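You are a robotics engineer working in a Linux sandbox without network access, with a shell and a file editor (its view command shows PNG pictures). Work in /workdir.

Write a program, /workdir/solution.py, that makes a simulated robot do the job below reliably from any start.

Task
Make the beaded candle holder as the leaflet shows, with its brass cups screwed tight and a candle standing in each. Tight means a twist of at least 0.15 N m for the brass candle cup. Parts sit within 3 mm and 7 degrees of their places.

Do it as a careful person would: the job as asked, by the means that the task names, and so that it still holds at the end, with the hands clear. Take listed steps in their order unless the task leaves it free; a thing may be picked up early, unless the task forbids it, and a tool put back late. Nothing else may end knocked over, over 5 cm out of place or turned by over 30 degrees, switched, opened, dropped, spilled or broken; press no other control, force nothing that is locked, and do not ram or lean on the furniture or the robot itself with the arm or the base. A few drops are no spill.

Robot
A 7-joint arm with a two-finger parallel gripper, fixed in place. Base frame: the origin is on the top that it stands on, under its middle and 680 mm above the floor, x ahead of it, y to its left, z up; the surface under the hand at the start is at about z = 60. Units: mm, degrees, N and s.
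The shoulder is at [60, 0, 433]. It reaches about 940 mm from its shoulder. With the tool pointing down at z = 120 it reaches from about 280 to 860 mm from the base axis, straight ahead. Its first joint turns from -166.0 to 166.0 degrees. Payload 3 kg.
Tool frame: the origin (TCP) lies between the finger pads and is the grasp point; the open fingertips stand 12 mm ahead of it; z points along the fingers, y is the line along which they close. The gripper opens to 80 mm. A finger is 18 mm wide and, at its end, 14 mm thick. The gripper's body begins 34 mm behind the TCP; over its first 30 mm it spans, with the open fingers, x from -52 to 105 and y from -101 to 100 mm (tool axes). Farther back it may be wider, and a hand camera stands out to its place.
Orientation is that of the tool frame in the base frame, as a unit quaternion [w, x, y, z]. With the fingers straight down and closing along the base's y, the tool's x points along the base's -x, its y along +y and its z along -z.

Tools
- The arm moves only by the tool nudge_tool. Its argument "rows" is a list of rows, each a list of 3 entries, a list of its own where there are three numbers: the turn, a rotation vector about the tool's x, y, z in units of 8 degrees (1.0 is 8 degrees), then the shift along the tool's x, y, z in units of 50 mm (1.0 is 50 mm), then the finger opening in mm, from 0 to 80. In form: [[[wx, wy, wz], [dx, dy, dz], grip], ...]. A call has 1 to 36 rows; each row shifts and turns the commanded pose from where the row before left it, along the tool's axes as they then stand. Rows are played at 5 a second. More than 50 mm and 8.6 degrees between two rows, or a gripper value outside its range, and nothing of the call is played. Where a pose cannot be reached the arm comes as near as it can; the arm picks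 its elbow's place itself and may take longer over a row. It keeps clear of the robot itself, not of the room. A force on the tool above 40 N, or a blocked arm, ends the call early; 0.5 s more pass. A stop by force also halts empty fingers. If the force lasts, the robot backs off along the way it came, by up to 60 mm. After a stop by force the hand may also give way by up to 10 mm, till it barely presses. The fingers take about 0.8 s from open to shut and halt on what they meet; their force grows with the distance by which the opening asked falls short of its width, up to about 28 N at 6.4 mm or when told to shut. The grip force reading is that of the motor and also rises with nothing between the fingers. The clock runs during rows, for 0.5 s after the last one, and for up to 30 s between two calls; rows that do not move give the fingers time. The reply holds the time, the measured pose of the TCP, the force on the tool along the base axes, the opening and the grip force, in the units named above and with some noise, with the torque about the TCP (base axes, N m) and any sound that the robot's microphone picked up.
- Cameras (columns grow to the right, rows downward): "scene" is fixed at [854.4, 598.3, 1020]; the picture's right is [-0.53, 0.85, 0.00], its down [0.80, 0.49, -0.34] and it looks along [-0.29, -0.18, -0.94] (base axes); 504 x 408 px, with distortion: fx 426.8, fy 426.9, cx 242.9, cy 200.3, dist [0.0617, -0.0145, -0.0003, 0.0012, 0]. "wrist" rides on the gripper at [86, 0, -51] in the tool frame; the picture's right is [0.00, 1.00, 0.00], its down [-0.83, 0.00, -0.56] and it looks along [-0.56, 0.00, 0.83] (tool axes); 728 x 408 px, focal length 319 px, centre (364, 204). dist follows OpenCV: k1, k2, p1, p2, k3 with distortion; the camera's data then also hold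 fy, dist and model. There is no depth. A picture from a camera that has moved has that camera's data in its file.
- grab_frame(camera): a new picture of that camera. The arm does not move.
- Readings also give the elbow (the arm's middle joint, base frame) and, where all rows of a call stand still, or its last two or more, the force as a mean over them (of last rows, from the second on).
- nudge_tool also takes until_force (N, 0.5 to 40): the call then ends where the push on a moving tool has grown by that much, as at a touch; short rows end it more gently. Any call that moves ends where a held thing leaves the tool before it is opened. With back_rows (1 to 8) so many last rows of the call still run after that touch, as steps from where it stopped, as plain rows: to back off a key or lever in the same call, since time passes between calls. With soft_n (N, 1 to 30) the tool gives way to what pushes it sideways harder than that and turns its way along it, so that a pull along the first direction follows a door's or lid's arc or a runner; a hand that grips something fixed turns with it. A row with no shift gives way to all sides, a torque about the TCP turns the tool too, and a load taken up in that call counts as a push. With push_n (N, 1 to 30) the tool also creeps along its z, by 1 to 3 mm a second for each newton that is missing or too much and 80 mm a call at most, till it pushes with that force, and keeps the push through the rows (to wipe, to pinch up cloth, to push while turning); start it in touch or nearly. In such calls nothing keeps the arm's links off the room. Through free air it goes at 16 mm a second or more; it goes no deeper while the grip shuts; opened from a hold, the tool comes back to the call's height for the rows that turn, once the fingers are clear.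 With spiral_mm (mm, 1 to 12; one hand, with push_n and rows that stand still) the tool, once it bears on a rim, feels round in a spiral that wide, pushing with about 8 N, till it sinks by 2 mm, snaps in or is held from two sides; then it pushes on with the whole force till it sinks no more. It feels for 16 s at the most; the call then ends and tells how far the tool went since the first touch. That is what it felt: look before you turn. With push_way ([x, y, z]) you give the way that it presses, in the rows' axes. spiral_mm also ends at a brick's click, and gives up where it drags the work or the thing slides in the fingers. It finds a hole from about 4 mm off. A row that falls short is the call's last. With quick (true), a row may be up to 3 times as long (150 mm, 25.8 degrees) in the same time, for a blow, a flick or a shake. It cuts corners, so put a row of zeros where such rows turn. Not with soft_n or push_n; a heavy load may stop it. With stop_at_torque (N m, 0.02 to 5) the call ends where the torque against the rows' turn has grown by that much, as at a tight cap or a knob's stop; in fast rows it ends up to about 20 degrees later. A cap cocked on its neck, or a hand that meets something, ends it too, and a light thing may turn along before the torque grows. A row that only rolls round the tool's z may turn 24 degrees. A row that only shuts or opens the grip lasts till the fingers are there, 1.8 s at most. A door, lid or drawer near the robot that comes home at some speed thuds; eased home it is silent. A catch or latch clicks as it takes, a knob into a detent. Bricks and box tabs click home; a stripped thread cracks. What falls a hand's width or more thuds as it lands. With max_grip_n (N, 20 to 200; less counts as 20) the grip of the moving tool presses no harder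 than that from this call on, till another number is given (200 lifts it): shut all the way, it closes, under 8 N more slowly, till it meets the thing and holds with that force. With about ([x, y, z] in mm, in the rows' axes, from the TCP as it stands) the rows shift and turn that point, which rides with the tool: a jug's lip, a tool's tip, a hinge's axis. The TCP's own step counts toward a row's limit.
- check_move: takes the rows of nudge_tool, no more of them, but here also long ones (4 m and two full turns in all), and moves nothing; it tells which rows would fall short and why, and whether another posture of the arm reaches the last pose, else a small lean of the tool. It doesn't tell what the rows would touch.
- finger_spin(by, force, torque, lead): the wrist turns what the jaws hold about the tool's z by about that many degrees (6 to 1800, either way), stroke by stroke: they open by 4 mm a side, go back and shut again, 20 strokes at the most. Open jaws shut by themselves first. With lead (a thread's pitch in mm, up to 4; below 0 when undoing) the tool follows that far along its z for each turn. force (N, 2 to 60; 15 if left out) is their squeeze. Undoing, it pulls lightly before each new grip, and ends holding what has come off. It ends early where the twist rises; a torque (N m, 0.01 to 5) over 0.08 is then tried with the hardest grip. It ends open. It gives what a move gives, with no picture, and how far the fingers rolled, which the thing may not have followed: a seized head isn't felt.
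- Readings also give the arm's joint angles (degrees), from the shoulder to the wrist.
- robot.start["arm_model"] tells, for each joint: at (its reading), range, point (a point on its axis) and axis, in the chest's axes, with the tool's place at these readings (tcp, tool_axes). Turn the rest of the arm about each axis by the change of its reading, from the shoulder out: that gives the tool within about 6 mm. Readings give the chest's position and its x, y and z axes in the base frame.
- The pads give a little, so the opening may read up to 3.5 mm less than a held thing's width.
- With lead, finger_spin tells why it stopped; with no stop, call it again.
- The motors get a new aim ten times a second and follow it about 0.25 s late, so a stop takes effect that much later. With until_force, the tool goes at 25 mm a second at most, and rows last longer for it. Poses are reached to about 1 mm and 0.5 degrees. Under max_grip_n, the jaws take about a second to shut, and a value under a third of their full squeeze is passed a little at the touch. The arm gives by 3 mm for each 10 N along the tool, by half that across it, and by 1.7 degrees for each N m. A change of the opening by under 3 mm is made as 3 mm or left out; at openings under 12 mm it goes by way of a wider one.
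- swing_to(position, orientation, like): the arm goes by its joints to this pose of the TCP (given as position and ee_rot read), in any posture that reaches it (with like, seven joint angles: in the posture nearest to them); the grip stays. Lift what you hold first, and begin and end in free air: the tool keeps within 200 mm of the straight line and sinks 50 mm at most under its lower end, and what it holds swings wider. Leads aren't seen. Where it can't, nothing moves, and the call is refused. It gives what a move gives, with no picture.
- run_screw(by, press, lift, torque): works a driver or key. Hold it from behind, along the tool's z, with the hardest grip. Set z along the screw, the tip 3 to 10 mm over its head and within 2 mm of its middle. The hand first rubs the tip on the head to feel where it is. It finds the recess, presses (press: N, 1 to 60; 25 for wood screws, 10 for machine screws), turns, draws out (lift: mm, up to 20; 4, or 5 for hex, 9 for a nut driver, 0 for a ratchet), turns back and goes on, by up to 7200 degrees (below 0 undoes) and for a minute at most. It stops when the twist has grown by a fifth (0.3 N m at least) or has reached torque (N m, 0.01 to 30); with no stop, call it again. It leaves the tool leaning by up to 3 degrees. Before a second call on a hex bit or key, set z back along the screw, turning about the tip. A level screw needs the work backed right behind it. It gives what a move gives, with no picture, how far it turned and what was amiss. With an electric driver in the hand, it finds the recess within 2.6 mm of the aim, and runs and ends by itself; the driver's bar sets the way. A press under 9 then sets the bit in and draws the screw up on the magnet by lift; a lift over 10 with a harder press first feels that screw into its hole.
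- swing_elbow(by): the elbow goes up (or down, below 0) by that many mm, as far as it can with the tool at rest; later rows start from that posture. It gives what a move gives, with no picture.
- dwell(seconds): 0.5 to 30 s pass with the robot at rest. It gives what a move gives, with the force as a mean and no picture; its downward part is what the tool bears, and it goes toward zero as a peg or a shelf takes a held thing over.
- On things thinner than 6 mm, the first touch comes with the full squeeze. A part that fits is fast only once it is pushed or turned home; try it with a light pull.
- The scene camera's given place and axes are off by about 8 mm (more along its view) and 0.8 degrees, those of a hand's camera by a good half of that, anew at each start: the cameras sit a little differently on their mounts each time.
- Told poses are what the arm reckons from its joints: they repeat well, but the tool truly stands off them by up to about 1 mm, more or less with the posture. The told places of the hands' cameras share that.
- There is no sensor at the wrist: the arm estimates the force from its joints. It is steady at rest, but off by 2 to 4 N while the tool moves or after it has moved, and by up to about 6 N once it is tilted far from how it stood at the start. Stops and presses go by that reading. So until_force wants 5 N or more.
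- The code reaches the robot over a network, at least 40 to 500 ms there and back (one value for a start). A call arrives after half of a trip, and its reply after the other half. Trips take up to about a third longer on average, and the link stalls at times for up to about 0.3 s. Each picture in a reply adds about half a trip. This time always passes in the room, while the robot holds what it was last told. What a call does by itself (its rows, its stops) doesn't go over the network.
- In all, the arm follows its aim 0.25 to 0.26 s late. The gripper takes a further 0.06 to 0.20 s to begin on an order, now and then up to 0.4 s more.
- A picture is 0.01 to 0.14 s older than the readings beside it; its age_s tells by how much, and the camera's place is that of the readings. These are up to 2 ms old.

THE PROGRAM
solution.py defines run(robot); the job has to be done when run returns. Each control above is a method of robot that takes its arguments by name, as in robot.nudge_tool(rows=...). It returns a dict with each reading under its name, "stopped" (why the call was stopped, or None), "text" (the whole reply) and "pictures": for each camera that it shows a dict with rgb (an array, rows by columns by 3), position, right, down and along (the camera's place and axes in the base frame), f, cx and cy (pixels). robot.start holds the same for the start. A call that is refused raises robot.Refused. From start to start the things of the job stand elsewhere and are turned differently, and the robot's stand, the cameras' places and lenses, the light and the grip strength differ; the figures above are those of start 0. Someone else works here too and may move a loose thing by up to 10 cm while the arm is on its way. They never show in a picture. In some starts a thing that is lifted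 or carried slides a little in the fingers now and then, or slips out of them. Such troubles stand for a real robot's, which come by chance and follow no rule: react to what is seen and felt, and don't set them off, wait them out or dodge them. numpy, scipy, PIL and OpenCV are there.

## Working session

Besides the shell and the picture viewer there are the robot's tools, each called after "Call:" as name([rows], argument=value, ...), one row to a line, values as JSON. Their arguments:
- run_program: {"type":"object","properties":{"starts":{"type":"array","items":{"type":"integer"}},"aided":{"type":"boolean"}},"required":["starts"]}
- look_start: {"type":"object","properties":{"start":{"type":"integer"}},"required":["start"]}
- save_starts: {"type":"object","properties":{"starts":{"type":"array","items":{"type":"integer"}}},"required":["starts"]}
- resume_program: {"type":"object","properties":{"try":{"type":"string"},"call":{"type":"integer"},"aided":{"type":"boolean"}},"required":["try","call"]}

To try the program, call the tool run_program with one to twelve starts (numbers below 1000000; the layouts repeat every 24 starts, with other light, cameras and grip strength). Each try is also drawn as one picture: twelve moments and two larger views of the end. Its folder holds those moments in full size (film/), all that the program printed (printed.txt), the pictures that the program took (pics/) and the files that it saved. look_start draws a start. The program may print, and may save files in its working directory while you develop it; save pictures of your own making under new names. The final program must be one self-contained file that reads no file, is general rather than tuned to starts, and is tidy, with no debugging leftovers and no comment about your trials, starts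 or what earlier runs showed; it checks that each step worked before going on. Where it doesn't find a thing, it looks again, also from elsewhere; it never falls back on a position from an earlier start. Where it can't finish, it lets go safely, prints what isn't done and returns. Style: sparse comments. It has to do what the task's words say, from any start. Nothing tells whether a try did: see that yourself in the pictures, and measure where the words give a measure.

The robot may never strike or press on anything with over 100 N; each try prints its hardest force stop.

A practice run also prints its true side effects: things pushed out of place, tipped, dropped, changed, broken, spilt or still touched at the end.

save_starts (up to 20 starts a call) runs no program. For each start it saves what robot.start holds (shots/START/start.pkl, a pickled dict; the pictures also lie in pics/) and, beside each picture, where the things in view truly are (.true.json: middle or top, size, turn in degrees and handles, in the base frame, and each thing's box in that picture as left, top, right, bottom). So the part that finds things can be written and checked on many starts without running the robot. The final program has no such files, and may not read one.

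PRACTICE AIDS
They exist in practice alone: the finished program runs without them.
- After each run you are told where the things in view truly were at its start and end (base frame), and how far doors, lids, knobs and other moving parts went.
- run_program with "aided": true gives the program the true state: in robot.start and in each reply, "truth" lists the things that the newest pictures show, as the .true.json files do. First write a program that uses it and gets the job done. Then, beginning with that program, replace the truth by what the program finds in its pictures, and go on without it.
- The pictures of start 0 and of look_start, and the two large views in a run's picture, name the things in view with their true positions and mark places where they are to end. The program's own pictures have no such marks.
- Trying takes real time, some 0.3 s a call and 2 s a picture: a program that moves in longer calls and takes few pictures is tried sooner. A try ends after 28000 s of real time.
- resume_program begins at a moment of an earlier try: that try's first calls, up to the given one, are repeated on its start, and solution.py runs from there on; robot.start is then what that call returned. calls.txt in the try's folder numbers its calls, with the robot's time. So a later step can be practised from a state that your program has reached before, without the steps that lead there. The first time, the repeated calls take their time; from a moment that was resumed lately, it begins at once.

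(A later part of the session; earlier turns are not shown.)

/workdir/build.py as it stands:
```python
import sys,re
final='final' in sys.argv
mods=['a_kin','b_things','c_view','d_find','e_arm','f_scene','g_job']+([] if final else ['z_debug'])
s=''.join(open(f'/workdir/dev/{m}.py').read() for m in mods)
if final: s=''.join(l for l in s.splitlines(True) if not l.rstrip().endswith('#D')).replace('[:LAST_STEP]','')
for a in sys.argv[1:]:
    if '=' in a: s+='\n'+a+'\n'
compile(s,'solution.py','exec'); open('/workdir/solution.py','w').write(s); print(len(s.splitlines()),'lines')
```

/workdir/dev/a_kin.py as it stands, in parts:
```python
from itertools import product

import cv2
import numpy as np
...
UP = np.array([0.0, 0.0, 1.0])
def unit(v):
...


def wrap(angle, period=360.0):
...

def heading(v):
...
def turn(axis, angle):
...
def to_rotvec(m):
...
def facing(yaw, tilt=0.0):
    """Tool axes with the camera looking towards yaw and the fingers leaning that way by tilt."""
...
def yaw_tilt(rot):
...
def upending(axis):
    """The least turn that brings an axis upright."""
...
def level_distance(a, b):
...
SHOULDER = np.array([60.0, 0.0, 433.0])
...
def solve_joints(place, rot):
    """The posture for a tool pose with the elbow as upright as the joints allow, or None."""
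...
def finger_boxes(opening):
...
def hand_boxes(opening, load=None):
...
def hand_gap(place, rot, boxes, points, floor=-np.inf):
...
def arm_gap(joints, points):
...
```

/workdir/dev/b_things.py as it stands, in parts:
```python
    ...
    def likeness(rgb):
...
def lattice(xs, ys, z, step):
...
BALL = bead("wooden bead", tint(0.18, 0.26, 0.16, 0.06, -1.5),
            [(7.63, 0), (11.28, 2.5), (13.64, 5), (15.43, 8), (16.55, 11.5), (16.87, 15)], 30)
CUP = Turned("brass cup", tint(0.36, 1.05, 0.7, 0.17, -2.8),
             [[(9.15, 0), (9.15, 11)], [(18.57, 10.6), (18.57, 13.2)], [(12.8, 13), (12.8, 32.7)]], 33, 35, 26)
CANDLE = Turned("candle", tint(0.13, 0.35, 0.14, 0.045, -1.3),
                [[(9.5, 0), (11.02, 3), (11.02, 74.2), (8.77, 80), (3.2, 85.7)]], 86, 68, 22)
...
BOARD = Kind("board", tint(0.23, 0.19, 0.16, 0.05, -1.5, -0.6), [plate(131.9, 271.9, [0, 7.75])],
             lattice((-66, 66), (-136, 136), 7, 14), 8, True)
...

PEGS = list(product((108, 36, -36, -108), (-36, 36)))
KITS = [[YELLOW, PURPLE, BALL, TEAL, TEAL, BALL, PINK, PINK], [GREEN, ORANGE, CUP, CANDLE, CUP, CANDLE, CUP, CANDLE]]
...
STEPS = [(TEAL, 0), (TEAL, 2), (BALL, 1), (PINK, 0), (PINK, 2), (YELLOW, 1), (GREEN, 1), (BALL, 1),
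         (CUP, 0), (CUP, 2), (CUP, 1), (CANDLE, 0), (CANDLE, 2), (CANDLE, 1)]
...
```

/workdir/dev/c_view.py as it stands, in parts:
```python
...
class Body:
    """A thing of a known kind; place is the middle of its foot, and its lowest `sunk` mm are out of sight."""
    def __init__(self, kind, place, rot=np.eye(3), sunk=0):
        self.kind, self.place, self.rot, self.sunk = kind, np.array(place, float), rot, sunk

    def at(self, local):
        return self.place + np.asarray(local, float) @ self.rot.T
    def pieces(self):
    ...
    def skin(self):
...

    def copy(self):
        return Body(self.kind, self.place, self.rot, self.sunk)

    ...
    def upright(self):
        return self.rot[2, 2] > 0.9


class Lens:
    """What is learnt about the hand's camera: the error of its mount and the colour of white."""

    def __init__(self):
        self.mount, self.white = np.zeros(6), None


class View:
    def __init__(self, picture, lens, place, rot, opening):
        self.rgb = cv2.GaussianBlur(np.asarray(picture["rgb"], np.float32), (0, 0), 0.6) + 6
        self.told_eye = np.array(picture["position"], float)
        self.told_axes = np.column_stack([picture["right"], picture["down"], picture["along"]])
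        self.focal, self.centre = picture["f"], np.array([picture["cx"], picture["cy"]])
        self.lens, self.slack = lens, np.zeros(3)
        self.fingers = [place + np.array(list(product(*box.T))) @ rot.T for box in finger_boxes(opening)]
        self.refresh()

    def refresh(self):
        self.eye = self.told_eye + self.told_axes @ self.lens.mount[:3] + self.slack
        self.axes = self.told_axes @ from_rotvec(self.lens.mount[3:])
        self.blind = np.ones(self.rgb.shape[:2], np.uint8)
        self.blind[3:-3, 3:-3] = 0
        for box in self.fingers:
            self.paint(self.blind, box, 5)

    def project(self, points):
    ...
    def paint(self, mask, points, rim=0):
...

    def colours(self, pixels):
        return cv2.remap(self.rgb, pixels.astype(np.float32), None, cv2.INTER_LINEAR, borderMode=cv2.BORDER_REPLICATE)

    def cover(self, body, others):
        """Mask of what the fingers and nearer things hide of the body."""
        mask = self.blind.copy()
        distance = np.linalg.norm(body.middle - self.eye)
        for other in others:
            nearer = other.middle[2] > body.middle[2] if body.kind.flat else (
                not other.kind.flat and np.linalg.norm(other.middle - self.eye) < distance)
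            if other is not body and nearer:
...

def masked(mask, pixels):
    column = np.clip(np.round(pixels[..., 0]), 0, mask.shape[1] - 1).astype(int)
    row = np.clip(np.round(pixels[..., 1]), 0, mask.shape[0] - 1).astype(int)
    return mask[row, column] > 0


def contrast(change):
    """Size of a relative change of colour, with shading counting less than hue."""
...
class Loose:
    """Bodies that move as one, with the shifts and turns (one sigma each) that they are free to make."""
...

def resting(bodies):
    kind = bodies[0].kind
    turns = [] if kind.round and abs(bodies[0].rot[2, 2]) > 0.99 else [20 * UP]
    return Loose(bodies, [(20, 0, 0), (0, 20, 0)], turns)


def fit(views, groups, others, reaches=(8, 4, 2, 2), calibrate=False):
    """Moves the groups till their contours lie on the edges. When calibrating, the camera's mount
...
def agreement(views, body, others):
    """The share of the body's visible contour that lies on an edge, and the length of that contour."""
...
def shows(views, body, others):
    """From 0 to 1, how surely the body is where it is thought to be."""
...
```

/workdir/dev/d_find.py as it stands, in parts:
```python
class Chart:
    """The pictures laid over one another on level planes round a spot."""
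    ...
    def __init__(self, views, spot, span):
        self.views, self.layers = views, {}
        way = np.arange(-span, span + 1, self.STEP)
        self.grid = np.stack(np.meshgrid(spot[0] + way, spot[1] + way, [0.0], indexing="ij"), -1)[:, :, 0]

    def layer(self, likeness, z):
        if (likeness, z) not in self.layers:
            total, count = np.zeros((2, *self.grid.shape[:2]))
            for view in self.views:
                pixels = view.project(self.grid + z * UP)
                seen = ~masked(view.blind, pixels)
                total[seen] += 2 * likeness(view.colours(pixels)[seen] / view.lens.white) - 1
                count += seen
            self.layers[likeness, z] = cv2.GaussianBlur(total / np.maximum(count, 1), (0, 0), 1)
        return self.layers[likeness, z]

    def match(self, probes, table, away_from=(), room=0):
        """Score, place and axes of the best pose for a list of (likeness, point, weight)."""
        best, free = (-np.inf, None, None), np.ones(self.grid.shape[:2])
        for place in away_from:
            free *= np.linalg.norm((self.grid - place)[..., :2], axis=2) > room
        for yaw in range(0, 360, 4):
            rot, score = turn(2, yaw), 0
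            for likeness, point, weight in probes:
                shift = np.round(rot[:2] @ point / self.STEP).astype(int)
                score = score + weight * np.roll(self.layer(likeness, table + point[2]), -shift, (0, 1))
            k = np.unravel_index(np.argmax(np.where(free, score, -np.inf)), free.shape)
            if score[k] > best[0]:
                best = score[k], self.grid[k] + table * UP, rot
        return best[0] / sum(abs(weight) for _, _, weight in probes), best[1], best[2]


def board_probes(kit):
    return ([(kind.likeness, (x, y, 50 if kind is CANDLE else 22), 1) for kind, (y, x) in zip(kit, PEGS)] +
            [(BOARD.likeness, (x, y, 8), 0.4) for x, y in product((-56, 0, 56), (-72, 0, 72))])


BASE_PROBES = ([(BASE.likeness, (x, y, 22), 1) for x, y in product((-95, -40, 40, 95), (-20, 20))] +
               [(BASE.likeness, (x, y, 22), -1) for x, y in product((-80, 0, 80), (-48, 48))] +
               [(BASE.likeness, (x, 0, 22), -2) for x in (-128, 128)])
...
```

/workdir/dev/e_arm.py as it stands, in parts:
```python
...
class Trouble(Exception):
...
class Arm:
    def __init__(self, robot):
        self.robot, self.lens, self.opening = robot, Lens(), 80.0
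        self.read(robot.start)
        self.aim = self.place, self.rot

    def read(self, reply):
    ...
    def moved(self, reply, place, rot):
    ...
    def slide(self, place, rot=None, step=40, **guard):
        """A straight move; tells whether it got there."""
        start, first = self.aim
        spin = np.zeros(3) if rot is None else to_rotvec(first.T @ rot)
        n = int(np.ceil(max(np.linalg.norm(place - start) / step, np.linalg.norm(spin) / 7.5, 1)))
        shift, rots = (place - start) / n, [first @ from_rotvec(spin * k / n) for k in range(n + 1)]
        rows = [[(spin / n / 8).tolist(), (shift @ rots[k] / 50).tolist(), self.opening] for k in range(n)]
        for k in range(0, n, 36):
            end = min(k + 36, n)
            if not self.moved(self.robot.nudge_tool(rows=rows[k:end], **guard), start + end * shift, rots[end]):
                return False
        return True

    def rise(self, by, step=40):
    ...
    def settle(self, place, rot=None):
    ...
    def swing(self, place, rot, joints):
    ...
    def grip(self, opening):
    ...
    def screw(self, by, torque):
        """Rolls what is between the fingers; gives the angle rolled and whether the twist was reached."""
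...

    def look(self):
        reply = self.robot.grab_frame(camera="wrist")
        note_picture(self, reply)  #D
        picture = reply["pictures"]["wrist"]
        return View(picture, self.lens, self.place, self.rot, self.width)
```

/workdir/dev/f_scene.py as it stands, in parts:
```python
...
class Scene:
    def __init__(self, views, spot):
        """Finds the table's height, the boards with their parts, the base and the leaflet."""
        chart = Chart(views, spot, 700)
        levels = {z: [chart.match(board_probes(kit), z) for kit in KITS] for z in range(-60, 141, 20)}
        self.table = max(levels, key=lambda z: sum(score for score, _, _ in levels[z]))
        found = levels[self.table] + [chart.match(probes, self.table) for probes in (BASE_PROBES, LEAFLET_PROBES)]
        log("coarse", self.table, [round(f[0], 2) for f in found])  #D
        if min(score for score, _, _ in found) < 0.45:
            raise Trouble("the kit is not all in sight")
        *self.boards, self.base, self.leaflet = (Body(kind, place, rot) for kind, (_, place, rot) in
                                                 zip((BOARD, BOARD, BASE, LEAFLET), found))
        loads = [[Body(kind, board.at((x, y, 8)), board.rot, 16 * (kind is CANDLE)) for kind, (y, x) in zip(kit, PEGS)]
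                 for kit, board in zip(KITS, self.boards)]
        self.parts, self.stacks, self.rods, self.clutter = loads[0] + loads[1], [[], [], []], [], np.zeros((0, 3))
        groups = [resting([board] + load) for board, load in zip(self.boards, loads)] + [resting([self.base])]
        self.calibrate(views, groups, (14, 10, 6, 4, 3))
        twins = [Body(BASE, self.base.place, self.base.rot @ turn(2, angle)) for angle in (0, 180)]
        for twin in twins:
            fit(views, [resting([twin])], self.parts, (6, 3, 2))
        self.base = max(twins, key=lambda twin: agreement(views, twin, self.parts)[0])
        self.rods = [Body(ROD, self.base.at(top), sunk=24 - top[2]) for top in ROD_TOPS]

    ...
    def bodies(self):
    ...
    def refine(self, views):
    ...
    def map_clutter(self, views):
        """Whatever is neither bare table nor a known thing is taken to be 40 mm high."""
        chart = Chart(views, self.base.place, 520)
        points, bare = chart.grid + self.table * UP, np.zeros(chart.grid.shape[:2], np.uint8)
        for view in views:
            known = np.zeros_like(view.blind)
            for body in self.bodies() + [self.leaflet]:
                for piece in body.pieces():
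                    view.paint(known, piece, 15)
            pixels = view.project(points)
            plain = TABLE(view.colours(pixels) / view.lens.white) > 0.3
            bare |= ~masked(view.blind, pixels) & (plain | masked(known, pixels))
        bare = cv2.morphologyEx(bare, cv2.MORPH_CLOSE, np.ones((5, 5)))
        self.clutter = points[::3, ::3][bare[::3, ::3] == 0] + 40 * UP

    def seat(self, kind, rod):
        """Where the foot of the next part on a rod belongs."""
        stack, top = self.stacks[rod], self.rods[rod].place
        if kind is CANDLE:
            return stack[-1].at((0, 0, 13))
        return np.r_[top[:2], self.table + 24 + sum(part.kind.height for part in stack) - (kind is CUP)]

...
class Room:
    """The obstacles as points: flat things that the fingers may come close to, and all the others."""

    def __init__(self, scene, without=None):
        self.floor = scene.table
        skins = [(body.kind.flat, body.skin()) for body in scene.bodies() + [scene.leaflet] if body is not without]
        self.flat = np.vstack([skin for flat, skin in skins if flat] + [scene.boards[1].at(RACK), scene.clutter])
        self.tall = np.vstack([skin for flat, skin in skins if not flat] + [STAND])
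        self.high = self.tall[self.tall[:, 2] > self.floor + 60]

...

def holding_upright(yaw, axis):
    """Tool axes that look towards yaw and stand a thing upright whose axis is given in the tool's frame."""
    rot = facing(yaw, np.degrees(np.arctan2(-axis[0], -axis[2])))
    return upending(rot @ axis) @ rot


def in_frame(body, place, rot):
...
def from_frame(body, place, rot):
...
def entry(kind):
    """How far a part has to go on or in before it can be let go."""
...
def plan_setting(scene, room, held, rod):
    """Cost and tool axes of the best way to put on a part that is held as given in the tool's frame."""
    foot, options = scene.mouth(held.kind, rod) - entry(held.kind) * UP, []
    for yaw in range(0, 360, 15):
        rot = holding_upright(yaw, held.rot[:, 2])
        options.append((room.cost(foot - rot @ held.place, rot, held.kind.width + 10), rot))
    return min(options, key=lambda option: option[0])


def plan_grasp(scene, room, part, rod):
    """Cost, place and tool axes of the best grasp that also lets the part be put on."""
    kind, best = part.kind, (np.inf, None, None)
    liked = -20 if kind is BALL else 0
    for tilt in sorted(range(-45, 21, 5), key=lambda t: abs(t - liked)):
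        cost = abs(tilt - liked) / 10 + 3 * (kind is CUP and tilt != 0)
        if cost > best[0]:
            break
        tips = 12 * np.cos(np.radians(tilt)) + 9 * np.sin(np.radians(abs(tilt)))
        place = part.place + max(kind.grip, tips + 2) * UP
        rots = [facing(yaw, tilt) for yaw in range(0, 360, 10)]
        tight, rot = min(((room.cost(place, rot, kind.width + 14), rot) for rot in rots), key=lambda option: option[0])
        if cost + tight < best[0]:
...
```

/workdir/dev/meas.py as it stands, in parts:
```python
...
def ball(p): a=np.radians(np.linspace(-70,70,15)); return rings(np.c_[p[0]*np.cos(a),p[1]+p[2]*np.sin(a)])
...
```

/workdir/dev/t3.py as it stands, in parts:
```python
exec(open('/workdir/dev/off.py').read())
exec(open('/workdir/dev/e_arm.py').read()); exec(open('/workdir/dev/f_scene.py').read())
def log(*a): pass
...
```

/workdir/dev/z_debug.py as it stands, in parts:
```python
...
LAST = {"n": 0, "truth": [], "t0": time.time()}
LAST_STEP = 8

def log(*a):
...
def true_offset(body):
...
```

```bash
cd /workdir; python3 - <<'E'
s=open('dev/c_view.py').read()
s=s.replace('''    """What is learnt about the hand's camera: the error of its mount and the colour of white."""

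    def __init__(self):
        self.mount, self.white = np.zeros(6), None
''','''    """The hand's camera: its told place in the tool's frame, the error of that, and the colour of white."""

    def __init__(self, picture, place, rot):
        self.eye = (picture["position"] - place) @ rot
        self.axes = rot.T @ np.column_stack([picture["right"], picture["down"], picture["along"]])
        self.mount, self.white = np.zeros(6), None
''')
s=s.replace('''    def __init__(self, picture, lens, place, rot, opening):''','''    def __init__(self, picture, lens, place, rot, opening, load=None):''')
s=s.replace('''        self.told_eye = np.array(picture["position"], float)
        self.told_axes = np.column_stack([picture["right"], picture["down"], picture["along"]])
''','''        self.told_eye, self.told_axes = place + rot @ lens.eye, rot @ lens.axes
''')
s=s.replace('''        self.fingers = [place + np.array(list(product(*box.T))) @ rot.T for box in finger_boxes(opening)]
''','''        carried = [np.array(list(product(*box.T))) for box in finger_boxes(opening)] + (load.pieces() if load else [])
        self.carried = [place + points @ rot.T for points in carried]
''')
s=s.replace('''        for box in self.fingers:
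            self.paint(self.blind, box, 5)
''','''        for points in self.carried:
            self.paint(self.blind, points, 5)
''')
s=s.replace('''    def colours(self, pixels):
        return cv2.remap(self.rgb, pixels.astype(np.float32), None, cv2.INTER_LINEAR, borderMode=cv2.BORDER_REPLICATE)
''','''    def colours(self, pixels):
        return sample(self.rgb, pixels)

    def mask_of(self, bodies, rim):
        mask = np.zeros_like(self.blind)
        for body in bodies:
            for piece in body.pieces():
                self.paint(mask, piece, rim)
        return mask
''')
s=s.replace('''def masked(mask, pixels):''','''def sample(image, pixels):
    return cv2.remap(image, pixels.astype(np.float32), None, cv2.INTER_LINEAR, borderMode=cv2.BORDER_REPLICATE)


def masked(mask, pixels):''')
s=s.replace("        return self.rot[2, 2] > 0.9\n","        return self.rot[2, 2] > 0.99\n")
s=s.replace('''    kind = bodies[0].kind
    turns = [] if kind.round and abs(bodies[0].rot[2, 2]) > 0.99 else [20 * UP]
    return Loose(bodies, [(20, 0, 0), (0, 20, 0)], turns)
''','''    turns = [] if bodies[0].kind.round and bodies[0].upright else [20 * UP]
    return Loose(bodies, [(20, 0, 0), (0, 20, 0), (0, 0, give)], turns)
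''').replace("def resting(bodies):","def resting(bodies, give=0.0):")
s=s.replace('''    def copy(self):''','''    def flipped(self):
        return Body(self.kind, self.at((0, 0, self.kind.height)), self.rot @ turn(0, 180))

    def copy(self):''')
open('dev/c_view.py','w').write(s)

s=open('dev/d_find.py').read()
i=s.index('    def layer('); j=s.index('    def match(')
s=s[:i]+'''    def blend(self, images, z):
        total, count = np.zeros((2, *self.grid.shape[:2]))
        for view, image in zip(self.views, images):
            pixels = view.project(self.grid + z * UP)
            seen = ~masked(view.blind, pixels)
            total += seen * sample(image, pixels)
            count += seen
        return cv2.GaussianBlur(total / np.maximum(count, 1), (0, 0), 1)

    def layer(self, likeness, z):
        if likeness not in self.images:
            self.images[likeness] = [2 * likeness(view.rgb / view.lens.white) - 1 for view in self.views]
        if (likeness, z) not in self.layers:
            self.layers[likeness, z] = self.blend(self.images[likeness], z)
        return self.layers[likeness, z]

'''+s[j:]
s=s.replace("self.views, self.layers = views, {}","self.views, self.images, self.layers = views, {}, {}")
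s=s.replace("def match(self, probes, table, away_from=(), room=0):","def match(self, probes, table):")
s=s.replace('''        best, free = (-np.inf, None, None), np.ones(self.grid.shape[:2])
        for place in away_from:
            free *= np.linalg.norm((self.grid - place)[..., :2], axis=2) > room
''','''        best = -np.inf, None, None
''').replace("np.unravel_index(np.argmax(np.where(free, score, -np.inf)), free.shape)","np.unravel_index(np.argmax(score), score.shape)")
i=s.index('def board_probes'); j=s.index('BASE_PROBES')
s=s[:i]+'''def board_probes(parts):
    """Probes for a board with parts on it, given as (kind, (x, y))."""
    return ([(kind.likeness, (x, y, 50 if kind is CANDLE else 22), 1) for kind, (x, y) in parts] +
            [(BOARD.likeness, (x, y, 8), 0.4) for x, y in product((-58, 0, 58), (-72, 0, 72))] +
            [(BOARD.likeness, (0, y, 8), 0.4) for y in (-126, 126)] +
            [(BOARD.likeness, (x, y, 8), -0.3) for x, y in [*product((-78, 78), (-72, 72)), (0, -148), (0, 148)]])


'''+s[j:]
s+='''

def likely_spots(views, kind, known, spot, z):
    """Places where the pictures show something of the kind's colour that no known thing explains."""
    images = []
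    for view in views:
        edges = np.hypot(*(contrast(change) for change in np.gradient(np.log(view.rgb), axis=(0, 1))))
        unknown = view.mask_of([body for body in known if not body.kind.flat], 5) == 0
        rims = cv2.morphologyEx(view.mask_of([body for body in known if body.kind.flat], 0), cv2.MORPH_GRADIENT,
                                np.ones((5, 5)))
        busy = cv2.GaussianBlur(np.clip(edges / 0.04 - 0.5, 0, 1) * (unknown > (rims | view.blind)), (0, 0), 6)
        images.append(cv2.GaussianBlur(kind.likeness(view.rgb / view.lens.white) * unknown, (0, 0), 4) * busy)
    chart = Chart(views, spot, 450)
    score = cv2.GaussianBlur(chart.blend(images, z), (0, 0), 1.2)
    peaks = (score >= cv2.dilate(score, np.ones((5, 5)))) & (score > 0.15 * score.max())
    return chart.grid[peaks][np.argsort(-score[peaks])[:10]]


def resting_axes(kind):
    """The ways that a loose part may stand or lie."""
    if kind is BALL:
        return [np.eye(3)]
    leans = {CUP: (50, 106), CANDLE: (90,)}.get(kind, (35, 90))
    lying = [turn(2, yaw) @ turn(1, lean) for lean in leans for yaw in range(0, 360, 30)]
    return [np.eye(3)] + [turn(0, 180)] * (kind is CUP) + lying


def find_hole(views, ball):
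    """Turns a ball so that its hole lies on the darkest spot; tells how dark that is."""
    lean, yaw = np.arccos(np.linspace(1, 0, 4000)), 2.39996 * np.arange(4000)
    axes = np.column_stack([np.sin(lean) * np.cos(yaw), np.sin(lean) * np.sin(yaw), np.cos(lean)])
    across = unit(np.cross(axes, (1, 0.01, 0)))
    angles = np.linspace(0, 2 * np.pi, 10, endpoint=False)[:, None]
    ring = np.cos(angles) * across[:, None] + np.sin(angles) * np.cross(axes, across)[:, None]
    total, weight = 0, 0.3
    for view, end in product(views, (axes, -axes)):
        spots = [view.project(ball.middle + out * end[:, None] + r * ring) for out, r in ((13.5, 2.4), (14.3, 8.5))]
        bore, rim = (np.log(view.colours(pixels).mean(-1)) for pixels in spots)
        clear = np.clip(2 * end @ unit(view.eye - ball.middle) - 0.8, 0, 1) * ~masked(view.blind, spots[0]).any(1)
        total, weight = total + clear * (np.percentile(rim, 25, axis=1) - bore.mean(1)), weight + clear
    k, middle = np.argmax(total / weight), ball.middle
    ball.rot = upending(axes[k]).T
    ball.place = middle - axes[k] * BALL.height / 2
    return (total / weight)[k]
'''
open('dev/d_find.py','w').write(s)

s=open('dev/b_things.py').read()
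s=s.replace("PEGS = list(product((108, 36, -36, -108), (-36, 36)))","PEGS = [(x, y) for y in (108, 36, -36, -108) for x in (-36, 36)]")
open('dev/b_things.py','w').write(s)

s=open('dev/e_arm.py').read()
s=s.replace('''        self.robot, self.lens, self.opening = robot, Lens(), 80.0
        self.read(robot.start)
        self.aim = self.place, self.rot
''','''        self.robot, self.opening = robot, 80.0
        self.read(robot.start)
        self.aim = self.place, self.rot
        self.lens = Lens(robot.start["pictures"]["wrist"], self.place, self.rot)
''')
s=s.replace('''    def look(self):
        reply =''','''    def look(self, load=None):
        was = self.place  #D
        self.read(self.robot.dwell(seconds=0.5))
        LAST["drift"] = self.place - was  #D
        reply =''').replace("self.rot, self.width)\n","self.rot, self.width, load)\n")
open('dev/e_arm.py','w').write(s)

s=open('dev/f_scene.py').read()
s=s.replace("chart.match(board_probes(kit), z)","chart.match(board_probes(zip(kit, PEGS)), z)").replace("for kind, (y, x) in zip(kit, PEGS)]","for kind, (x, y) in zip(kit, PEGS)]")
s=s.replace("self.parts, self.stacks, self.rods, self.clutter = loads[0] + loads[1], [[], [], []], [], np.zeros((0, 3))","self.parts, self.missing, self.stacks, self.rods = loads[0] + loads[1], [], [[], [], []], []\n        self.clutter = np.zeros((0, 3))")
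s=s.replace('''            known = np.zeros_like(view.blind)
            for body in self.bodies() + [self.leaflet]:
                for piece in body.pieces():
                    view.paint(known, piece, 15)
            pixels = view.project(points)
''','''            known, pixels = view.mask_of(self.bodies() + [self.leaflet], 15), view.project(points)
''')
s=s.replace('''    def seat(self''','''    def load_of(self, board):
        return [part for part in self.parts if (abs(in_frame(part, board.place, board.rot).middle[:2]) < (66, 136)).all()]

    def ground(self, point):
        """The height of what a loose part would rest on."""
        return max([self.table] + [self.table + flat.kind.height for flat in self.boards + [self.base]
                                   if level_distance(flat.skin(), point).min() < 10])

    def follow(self, views, group):
        """Fits things that move as one, if they still show close to where they were; tells whether they do."""
        trial = [body.copy() for body in group]
        others = [body for body in self.bodies() if body not in group] + trial
        fit(views, [resting(trial)], others, (10, 6, 3, 2))
        if agreement(views, trial[0], others)[1] < 30:
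            return None
        sure = shows(views, trial[0], others)
        log("    follow", group[0].kind.name, "%.2f" % sure, trial[0].place - group[0].place) if sure < 0.55 else 0  #D
        if sure > 0.35:
            for body, fitted in zip(group, trial):
                body.place, body.rot = fitted.place, fitted.rot
        return sure > 0.35

    def update(self, views):
        """Checks all that the pictures show, and looks for what has moved."""
        for group in [self.holder()] + [[board] + self.load_of(board) for board in self.boards]:
            flat = group[0]
            if self.follow(views, group) is False:
                parts = [in_frame(part, flat.place, flat.rot) for part in group[1:]]
                probes = BASE_PROBES if flat is self.base else board_probes((p.kind, p.place[:2]) for p in parts)
                score, place, rot = Chart(views, flat.place, 300).match(probes, self.table)
                log("   rematch", flat.kind.name, "%.2f" % score, place - flat.place, wrap(heading(rot[:, 0]) - heading(flat.rot[:, 0])))  #D
                if score > 0.4:
                    flat.place, flat.rot = place, rot if rot[:, 0] @ flat.rot[:, 0] > 0 else rot @ turn(2, 180)
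                    for body, local in zip(group[1:], parts):
                        body.place, body.rot = flat.at(local.place), flat.rot @ local.rot
                    self.follow(views, group)
        for part in list(self.parts):
            if self.follow(views, [part]) is False:
                self.parts.remove(part)
                self.missing.append(part)
        for part in list(self.missing):
            found = self.search(views, part.kind, likely_spots(views, part.kind, self.bodies() + [self.leaflet],
                                                               part.place, self.table + 20))
            if found:
                self.missing.remove(part)
                self.parts.append(found)

    def search(self, views, kind, spots):
        """The part that best explains the pictures at one of the spots, if any does."""
        best, found = 0.45, None
        for spot in spots:
            others = [body for body in self.bodies() if level_distance(body.place, spot) < 250]
            for rot in resting_axes(kind):
                part = Body(kind, (0, 0, 0), rot)
                part.place = np.r_[(spot - part.middle)[:2], self.ground(spot) - part.skin()[:, 2].min()]
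                spin = [] if kind.round else [20 * rot[:, 2]]
                fit(views, [Loose([part], np.diag([15, 15, 4]), [*(8 * rot.T[:2]), *spin] * (kind is not BALL))],
                    others, (14, 10, 6, 4, 2))
                share, length = agreement(views, part, others)
                sure = shows(views, part, others) * min(1, length / 50) + 0.03 * part.upright
                if sure > best and abs(part.skin()[:, 2].min() - self.table - 15) < 19:
                    best, found = sure, part
            if best > 0.75:
                break
        log("   search", kind.name, len(spots), "best %.2f" % best, found and found.middle, found and found.rot[:, 2] * 10, found and true_offset(found))  #D
        if found and kind is BALL:
            dark = find_hole(views, found)
            log("   hole %.2f" % dark, found.rot[:, 2] * 10)  #D
        if found and kind not in (CUP, CANDLE) and found.rot[2, 2] < 0:
            found = found.flipped()
        if found:
            found.strayed = True
        return found

    def seat(self''')
s=s.replace("def __init__(self, scene, without=None):","def __init__(self, scene, *without):").replace("if body is not without]","if body not in without]")
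i=s.index('def plan_grasp')
s=s[:i]+'''def grasps(scene, part, tilt):
    """Places and axes of the tool for taking a part with the fingers leaning by tilt."""
    kind, axis = part.kind, part.rot[:, 2]
    if part.upright:
        place, yaws = part.at((0, 0, kind.grip)), range(0, 360, 10)
    else:
        place = part.at((0, 0, {CUP: 26, CANDLE: 58}.get(kind, kind.height / 2)))
        yaws = range(0, 360, 10) if axis[2] < -0.99 else (heading(axis), heading(axis) + 180)
    tips = 12 * np.cos(np.radians(tilt)) + 9 * np.sin(np.radians(abs(tilt)))
    place[2] = max(place[2], scene.ground(place) + tips + 2)
    return [(place, facing(yaw, tilt)) for yaw in yaws]


def plan_grasp(scene, room, part, rod):
    """Cost and pose of the best grasp, and the part as it will then be held. A grasp from which the part
    can't be put on costs at least ASIDE."""
    kind, best = part.kind, (np.inf, None, None, None)
    liked = -20 if kind is BALL else 0
    ends = [part] if part.upright or kind in (CUP, CANDLE) else [part, part.flipped()]
    for tilt in sorted(range(-45, 26, 5), key=lambda t: abs(t - liked)):
        lean = abs(tilt - liked) / 10 + 4 * (kind is CUP and tilt != 0) if part.upright else 0
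        options = [(lean + room.cost(*pose, kind.width + 14), *pose) for pose in grasps(scene, part, tilt)
                   if lean < best[0]]
        for (cost, place, rot), end in product(sorted(options, key=first)[:2 - part.upright], ends):
            if cost < best[0]:
                held = in_frame(end, place, rot)
                slant = abs(yaw_tilt(holding_upright(0, held.rot[:, 2]))[1])
                cost += min(plan_setting(scene, room, held, rod)[0], ASIDE) + slant / 10 * (not part.upright)
                best = min(best, (cost, place, rot, end), key=first)
    return best


def plan_aside(scene, room, held, hand):
    """A tool pose that sets a held part down on free table, as upright as it can."""
    spots = scene.base.place + lattice((-250, 250), (-250, 250), 0, 25)
    things = np.vstack([room.flat, room.tall])
    spots = [spot for spot in spots if level_distance(things, spot).min() > 70]
    best = np.inf, None, None
    for spot in sorted(spots, key=lambda s: level_distance(s, hand) + abs(level_distance(s, SHOULDER) - 550))[:6]:
        for tilt, yaw in product(range(-45, 26, 5), range(0, 360, 45)):
            rot = facing(yaw, tilt)
            lean = np.degrees(np.arccos(np.clip(rot[2] @ held.rot[:, 2], -1, 1)))
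            place = spot + (1 - (held.skin() @ rot[2]).min()) * UP
            if lean < best[0]:
                best = min(best, (lean + room.cost(place, rot, held.kind.width + 14), place, rot), key=first)
    return best[1:]


def stranded(scene, part):
    """Whether the arm can reach a standing part only barely, or not without brushing the leaflet."""
    place, back, leaflet = part.place + 17 * UP, heading(SHOULDER - part.place), scene.leaflet.skin()
    postures = (solve_joints(place, facing(back + side, tilt)) for side, tilt in product((0, -15, 15), (0, -25, -35)))
    return not any(joints is not None and arm_gap(joints, leaflet) > 15 for joints in postures)
'''
s=s.replace("return min(options, key=lambda option: option[0])","return min(options, key=first)")
s=s.replace('''def holding_upright(''','''ASIDE = 50
first = itemgetter(0)


def holding_upright(''')
open('dev/f_scene.py','w').write(s)
s=open('dev/a_kin.py').read()
s=s.replace("from itertools import product\n","from itertools import product\nfrom operator import itemgetter\n")
open('dev/a_kin.py','w').write(s)
s=open('dev/c_view.py').read()
s=s.replace("        self.kind, self.place, self.rot, self.sunk = kind, np.array(place, float), rot, sunk\n","        self.kind, self.place, self.rot, self.sunk = kind, np.array(place, float), rot, sunk\n        self.strayed = False\n")
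open('dev/c_view.py','w').write(s)

s=open('dev/e_arm.py').read()
s=s.replace("start, first = self.aim","start, before = self.aim").replace("first.T @ rot","before.T @ rot").replace("[first @ from_rotvec","[before @ from_rotvec")
open('dev/e_arm.py','w').write(s)
E
cat > dev/g_job.py <<'E'


# ---------------------------------------------------------------- the job

class Lost(Trouble):
    """Something is not where it was thought to be; `spot` is where to look."""

    def __init__(self, message, spot):
        super().__init__(message)
        self.spot = np.array(spot)


class Job:
    def __init__(self, robot):
        self.arm, self.scene, self.held, self.drawn = Arm(robot), None, None, []
        camera = robot.start["pictures"]["scene"]
        eye, along = np.array(camera["position"]), np.array(camera["along"])
        self.spot = eye - along * eye[2] / along[2]

    def survey(self):
        arm, views = self.arm, []
        arm.slide(np.r_[arm.place[:2], max(arm.place[2], SHOULDER[2])])
        for stations in ([(-20, 540), (0, 430), (0, 620), (20, 540)], [(45, 500), (10, 330), (-10, 330), (-45, 500)],
                         [(-70, 500), (-30, 660), (30, 660), (70, 500)]):
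            for side, radius in stations:
                bearing = heading(self.spot - SHOULDER) + side
                place, rot = SHOULDER + turn(2, bearing) @ (radius, 0, 0), facing(bearing + 180, -34)
                joints = solve_joints(place, rot)
                if joints is not None and arm.swing(place, rot, joints):
                    views.append(arm.look())
            pixels = np.concatenate([view.rgb[view.blind == 0] for view in views])
            arm.lens.white = np.median(pixels[pixels[:, 2] >= np.percentile(pixels[:, 2], 93)], axis=0)
            try:
                self.scene = scene = Scene(views, self.spot)
                break
            except Trouble:
                continue
        else:
            raise Trouble("the kit was not found")
        scene.refine(views)
        bearing = heading(scene.base.place - SHOULDER)
        for yaw, tilt in [(180, -30), (180, 0), (110, -10), (60, 0), (0, 10), (0, -25), (-70, 0)]:
            views += self.view_of(scene.base.place, 300, [(bearing + yaw, tilt)])
        scene.refine(views)
        scene.map_clutter(views)
        log("survey", len(views), "table %.1f" % scene.table, arm.lens.mount, "shows %.2f" % min(shows(views, b, scene.bodies()) for b in scene.parts))  #D

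    def view_of(self, point, distance, postures):
        """A picture of a point, in a list, from the first of the (yaw, tilt) postures that has room."""
        room, boxes, lens = Room(self.scene), self.boxes(), self.arm.lens
        for yaw, tilt in postures:
            rot = facing(yaw, tilt)
            place = point - rot @ (lens.eye + distance * lens.axes[:, 2])
            joints = solve_joints(place, rot)
            if joints is not None and room.gap(joints, boxes) > 20:
                self.travel(place, rot)
                return [self.arm.look(self.held)]
        return []

    def views_round(self, point, distance, tilt):
        """Pictures of a point from up to three sides."""
        point, bearing, views = np.r_[point[:2], self.scene.table + 20], heading(point - SHOULDER), []
        for side in (180, 60, -60):
            postures = [(bearing + side + more, tilt + lean) for lean in (0, -15, 15, -30) for more in (0, 25, -25)]
            views += self.view_of(point, distance, postures) or self.view_of(point, distance + 80, postures)
        return views

    def review(self, spot):
        """Looks round a spot, and from higher up and at other spots while a part is missing."""
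        scene = self.scene
        for point, distance in [(spot, 330), (spot, 480)] + [(flat.place, 480) for flat in [scene.base] + scene.boards]:
            views = self.views_round(point, distance, -15)
            if views:
                scene.update(views)
            if not any(self.needs(part.kind) for part in scene.missing):
                return

    def needs(self, kind):
        placed = [part.kind for stack in self.scene.stacks for part in stack]
        return placed.count(kind) < [step[0] for step in STEPS].count(kind)

    def boxes(self):
        return hand_boxes(max(self.arm.width, self.arm.opening), self.held.skin() if self.held else None)

    def travel(self, place, rot):
        """Up, across and down, as low as there is room."""
        arm, room, boxes = self.arm, Room(self.scene), self.boxes()
        for height in np.arange(min(arm.place[2], place[2]), self.scene.table + 480, 15):
            start, end = (np.r_[p[:2], max(p[2], height)] for p in (arm.aim[0], place))
            ends = solve_joints(start, arm.aim[1]) if height > arm.place[2] else arm.joints, solve_joints(end, rot)
            if ends[0] is None or ends[1] is None:
                continue
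            way = np.linspace(*ends, int((abs(ends[1] - ends[0]) / (1, 1, 1, 1, 3, 3, 5)).max()) + 2)
            if all(room.gap(joints, boxes) >= 15 for stretch in (way[::8], way) for joints in stretch):
                break
        else:
            raise Trouble("there is no clear way")
        log("  travel", place, "yaw %.0f tilt %.0f" % yaw_tilt(rot), "height %.0f" % (height - self.scene.table))  #D
        if start[2] > arm.aim[0][2] + 1:
            self.check(arm.slide(start, step=25))
        self.check(arm.swing(end, rot, ends[1]))
        if end[2] > place[2] + 1:
            self.check(arm.slide(place, step=25))

    def check(self, arrived=True):
        arm = self.arm
        if self.held and arm.width < self.held.kind.width / 2:
            part, self.held = from_frame(self.held, arm.place, arm.rot), None
            self.scene.missing.append(part)
            raise Lost(f"the {part.kind.name} slipped out", part.place)
        if not arrived:
            raise Lost(f"the arm fell short ({arm.stopped})", arm.place)

    def inspect(self, part):
        """Finds out from close by how a part that has strayed is lying."""
        scene = self.scene
        views = self.views_round(part.middle, 210, -5)
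        scene.parts.remove(part)
        found = scene.search(views, part.kind, [part.middle]) if views else part
        if not found:
            scene.missing.append(part)
            raise Lost(f"the {part.kind.name} is not in its place", part.middle)
        found.strayed = False
        scene.parts.append(found)

    def choose(self, kind, rod):
        """The farthest part that is easy to take, as it may be in the way of others, or else the easiest."""
        scene, plans = self.scene, []
        for part in [part for part in scene.parts if part.kind is kind and part.strayed]:
            self.inspect(part)
        for part in sorted((p for p in scene.parts if p.kind is kind), key=lambda p: -level_distance(p.place, SHOULDER)):
            plans.append((*plan_grasp(scene, Room(scene, part), part, rod), part))
            if plans[-1][0] < 2.5:
                break
        if not plans:
            raise Lost(f"no {kind.name} was found", scene.base.place)
        cost, place, rot, end, part = min(plans, key=first)
        log(" choose cost %.1f" % cost)  #D
        if cost == np.inf:
            raise Lost(f"the hand has no room at the {kind.name}", part.place)
        part.place, part.rot = end.place, end.rot
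        return part, place, rot

    def take(self, kind, rod):
        arm, scene = self.arm, self.scene
        part, place, rot = self.choose(kind, rod)
        arm.opening = kind.width + 14
        self.travel(place + 55 * UP, rot)
        arm.grip(kind.width + 14)
        views, thought = [arm.look()], part.middle
        if not scene.follow(views, [part]):
            raise Lost(f"the {kind.name} is not in its place", thought)
        log(" pre", part.middle - thought, "shows %.2f" % shows(views, part, scene.bodies()), true_offset(part), "drift", LAST["drift"])  #D
        place = place + part.middle - thought
        self.check(arm.slide(place + 35 * UP) and arm.slide(place, step=5, until_force=12))
        arm.grip(0)
        log(" grip", arm.width, arm.place - place)  #D
        if abs(arm.width - kind.width) > 4.5:
            arm.grip(kind.width + 14)
            raise Lost(f"the {kind.name} was not caught", thought)
        boards = [board for board in scene.boards if part in scene.load_of(board) and part.upright]
        scene.parts.remove(part)
        self.held = in_frame(part, arm.place, arm.rot)
        self.held.place[1] -= self.held.middle[1]
        for board in boards:
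            self.draw_nearer(board, part)

    def draw_nearer(self, board, handle):
        """Slides a board towards the robot, by a part on its peg, if a part on it can't be reached."""
        scene, way = self.scene, unit((board.place - handle.place) * (1, 1, 0))
        load = scene.load_of(board)
        for part in load:
            gain = way @ unit((SHOULDER - part.place) * (1, 1, 0))
            if board not in self.drawn and abs(gain) > 0.7 and self.needs(part.kind) and stranded(scene, part):
                self.drawn.append(board)
                start = self.arm.place
                self.arm.slide(self.arm.aim[0] + 35 * np.sign(gain) * way, step=3, until_force=15)
                log(" drawn", self.arm.place - start, self.arm.stopped)  #D
                for body in [board] + load:
                    body.place = body.place + (self.arm.place - start) * (1, 1, 0)
                self.check(self.arm.rise(60, step=15))
                scene.follow([self.arm.look(self.held)], [board] + load)

    def set_aside(self):
        """Puts the held part down on free table, to be taken afresh."""
        arm, scene = self.arm, self.scene
        place, rot = plan_aside(scene, Room(scene), self.held, arm.place)
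        if place is None:
            raise Trouble(f"there is no room to put the {self.held.kind.name} down")
        self.travel(place + 20 * UP, rot)
        arm.slide(place - UP, step=2.5, until_force=8)
        self.check()
        part, self.held = from_frame(self.held, arm.place, arm.rot), None
        arm.grip(part.kind.width + 14)
        scene.missing.append(part)
        raise Lost(f"the {part.kind.name} had to be put down", part.place)

    def aim_at(self, rod, rot):
        """Holds the part over its rod and measures both in one picture; gives the part's axis."""
        arm, scene, kind = self.arm, self.scene, self.held.kind
        gap = 8 + kind.radius * np.tan(np.radians(np.clip(31 - yaw_tilt(rot)[1], 0, 60)))
        place = scene.mouth(kind, rod) + gap * UP - rot @ self.held.place
        if level_distance(place, arm.place) < 10 and np.linalg.norm(to_rotvec(arm.rot.T @ rot)) < 20:
            self.check(arm.slide(np.r_[arm.aim[0][:2], place[2]]) and arm.slide(place, rot))
        else:
            self.travel(place, rot)
        views = [arm.look()]
        self.check()
        part, holder = from_frame(self.held, arm.place, arm.rot), [body.copy() for body in scene.holder()]
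        others, (x, y, z) = holder + scene.boards + scene.parts + [part], arm.rot.T
        was = part.copy()  #D
        groups = [Loose(holder, np.diag([5, 5, 0.7]), [3 * UP]),
                  Loose([part], [2 * x, 0.7 * y, 2 * z], [4 * y, x, z] + [20 * part.rot[:, 2]] * (not kind.round))]
        fit(views, groups, others, (16, 10, 6, 3, 2))
        sure = [shows(views, body, others) for body in (holder[0], part)]
        log(" aim base", holder[0].place - scene.base.place, "part", (part.middle - was.middle) @ arm.rot, to_rotvec(part.rot @ was.rot.T) @ arm.rot, "shows", np.array(sure) * 10, "w", arm.width, "drift", LAST["drift"], true_offset(part))  #D
        if sure[0] < 0.4:
            raise Lost("the base is not in its place", scene.base.place)
        for body, fitted in zip(scene.holder(), holder):
            body.place, body.rot = np.r_[fitted.place[:2], body.place[2]], fitted.rot
        self.held = in_frame(part, arm.place, arm.rot)
        return scene.mouth(kind, rod) + (holder[0].place[2] - scene.table) * UP

    def put(self, rod):
        arm, scene, kind = self.arm, self.scene, self.held.kind
        cost, rot = plan_setting(scene, Room(scene), self.held, rod)
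        for ahead, aside in [(0, 0), (0, 0), (1.2, 0), (-1.2, 0), (0, 1.2), (0, -1.2), (2.4, 0), (-2.4, 0)]:
            if cost == np.inf:
                break
            mouth = self.aim_at(rod, rot)
            rot = upending(arm.rot @ self.held.rot[:, 2]) @ arm.rot
            place = mouth + turn(2, yaw_tilt(rot)[0]) @ (ahead, aside, 0) - rot @ self.held.place
            arm.settle(place + 4 * UP, rot)
            self.check()
            depth = self.free_depth(place, rot, rod)
            off = arm.place - place  #D
            arm.slide(arm.aim[0] - (depth + 4) * UP, step=2.5, until_force=10)
            self.check()
            sunk = place[2] - arm.place[2]
            log(" put", (ahead, aside), "sunk %.1f of %.1f" % (sunk, depth), off[:2], (arm.place - place)[:2], (arm.stopped or "")[:7], "F", LAST["reply"]["contact_force"])  #D
            if sunk > 0.55 * entry(kind):
                return
        self.set_aside()

    def free_depth(self, place, rot, rod):
        """How far the hand may follow a part down from the mouth."""
        scene, kind = self.scene, self.held.kind
        if kind in (CUP, CANDLE):
            return entry(kind) + 5
        room, boxes = Room(scene), hand_boxes(kind.width + 10)
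        depth, seat = entry(kind), (scene.mouth(kind, rod) - scene.seat(kind, rod))[2]
        while depth + 3 < seat and all(hand_gap(place - (depth + 2) * UP, rot, boxes, points) > 2
                                       for points in (room.tall, room.flat)):
            depth += 2
        return depth

    def tighten(self, rod):
        arm, rolled = self.arm, 0
        for _ in range(8):
            angle, tight = arm.screw(int(np.clip(1520 - rolled, 120, 1100)), 0.22)
            rolled += angle
            if tight and rolled > 1200:
                return
        raise Trouble("a cup does not get tight")

    def add(self, kind, rod):
        arm, scene = self.arm, self.scene
        if not self.held:
            self.take(kind, rod)
        self.put(rod)
        part, self.held = from_frame(self.held, arm.place, arm.rot), None
        if kind is CUP and not SKIP_SPIN:
            self.tighten(rod)
        else:
            arm.grip(kind.width + 10)
        arm.rise(45, step=15)
        part.place = seat = scene.seat(kind, rod) + 4 * UP * (kind is CUP and SKIP_SPIN)
        part.rot = upending(part.rot[:, 2]) @ part.rot
        part.sunk = 20 * (kind is CANDLE)
        scene.stacks[rod].append(part)
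        scene.rods[rod].sunk = part.at((0, 0, kind.height))[2] - scene.rods[rod].place[2]
        views = [arm.look()]
        scene.follow(views, scene.holder())
        seat = part.place
        fit(views, [Loose([part], np.diag([0.5, 0.5, 2]), [] if kind.round else [20 * UP])], scene.bodies(), (8, 4, 2, 2))
        log(" done", part.place - seat, "shows %.2f" % shows(views, part, scene.bodies()), true_offset(part))  #D
        part.place = np.r_[part.place[:2], seat[2]]

    def persist(self, kind, rod):
        lost = None
        for _ in range(10):
            try:
                if lost:
                    self.arm.rise(50, step=15)
                    if not self.held:
                        self.arm.grip(80)
                    self.review(lost.spot)
                return self.add(kind, rod)
            except Lost as trouble:
                lost = trouble
                log("LOST", lost)  #D
        raise lost


def run(robot):
    job = Job(robot)
    try:  #D
        job.survey()
        for kind, rod in STEPS[:LAST_STEP]:
            log(kind.name, rod)  #D
            job.persist(kind, rod)
        job.arm.rise(80)
    except Exception:  #D
        import traceback  #D
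        log("FAILED", traceback.format_exc())  #D
        print("FAILED", traceback.format_exc()[-200:])  #D
E
sed -i 's/^LAST_STEP = 8/LAST_STEP, SKIP_SPIN = 14, False/' dev/z_debug.py; sed -i '/^CAMERA, SIGHT/d' dev/a_kin.py; python3 build.py LAST_STEP=8
```

```text
1295 lines
```

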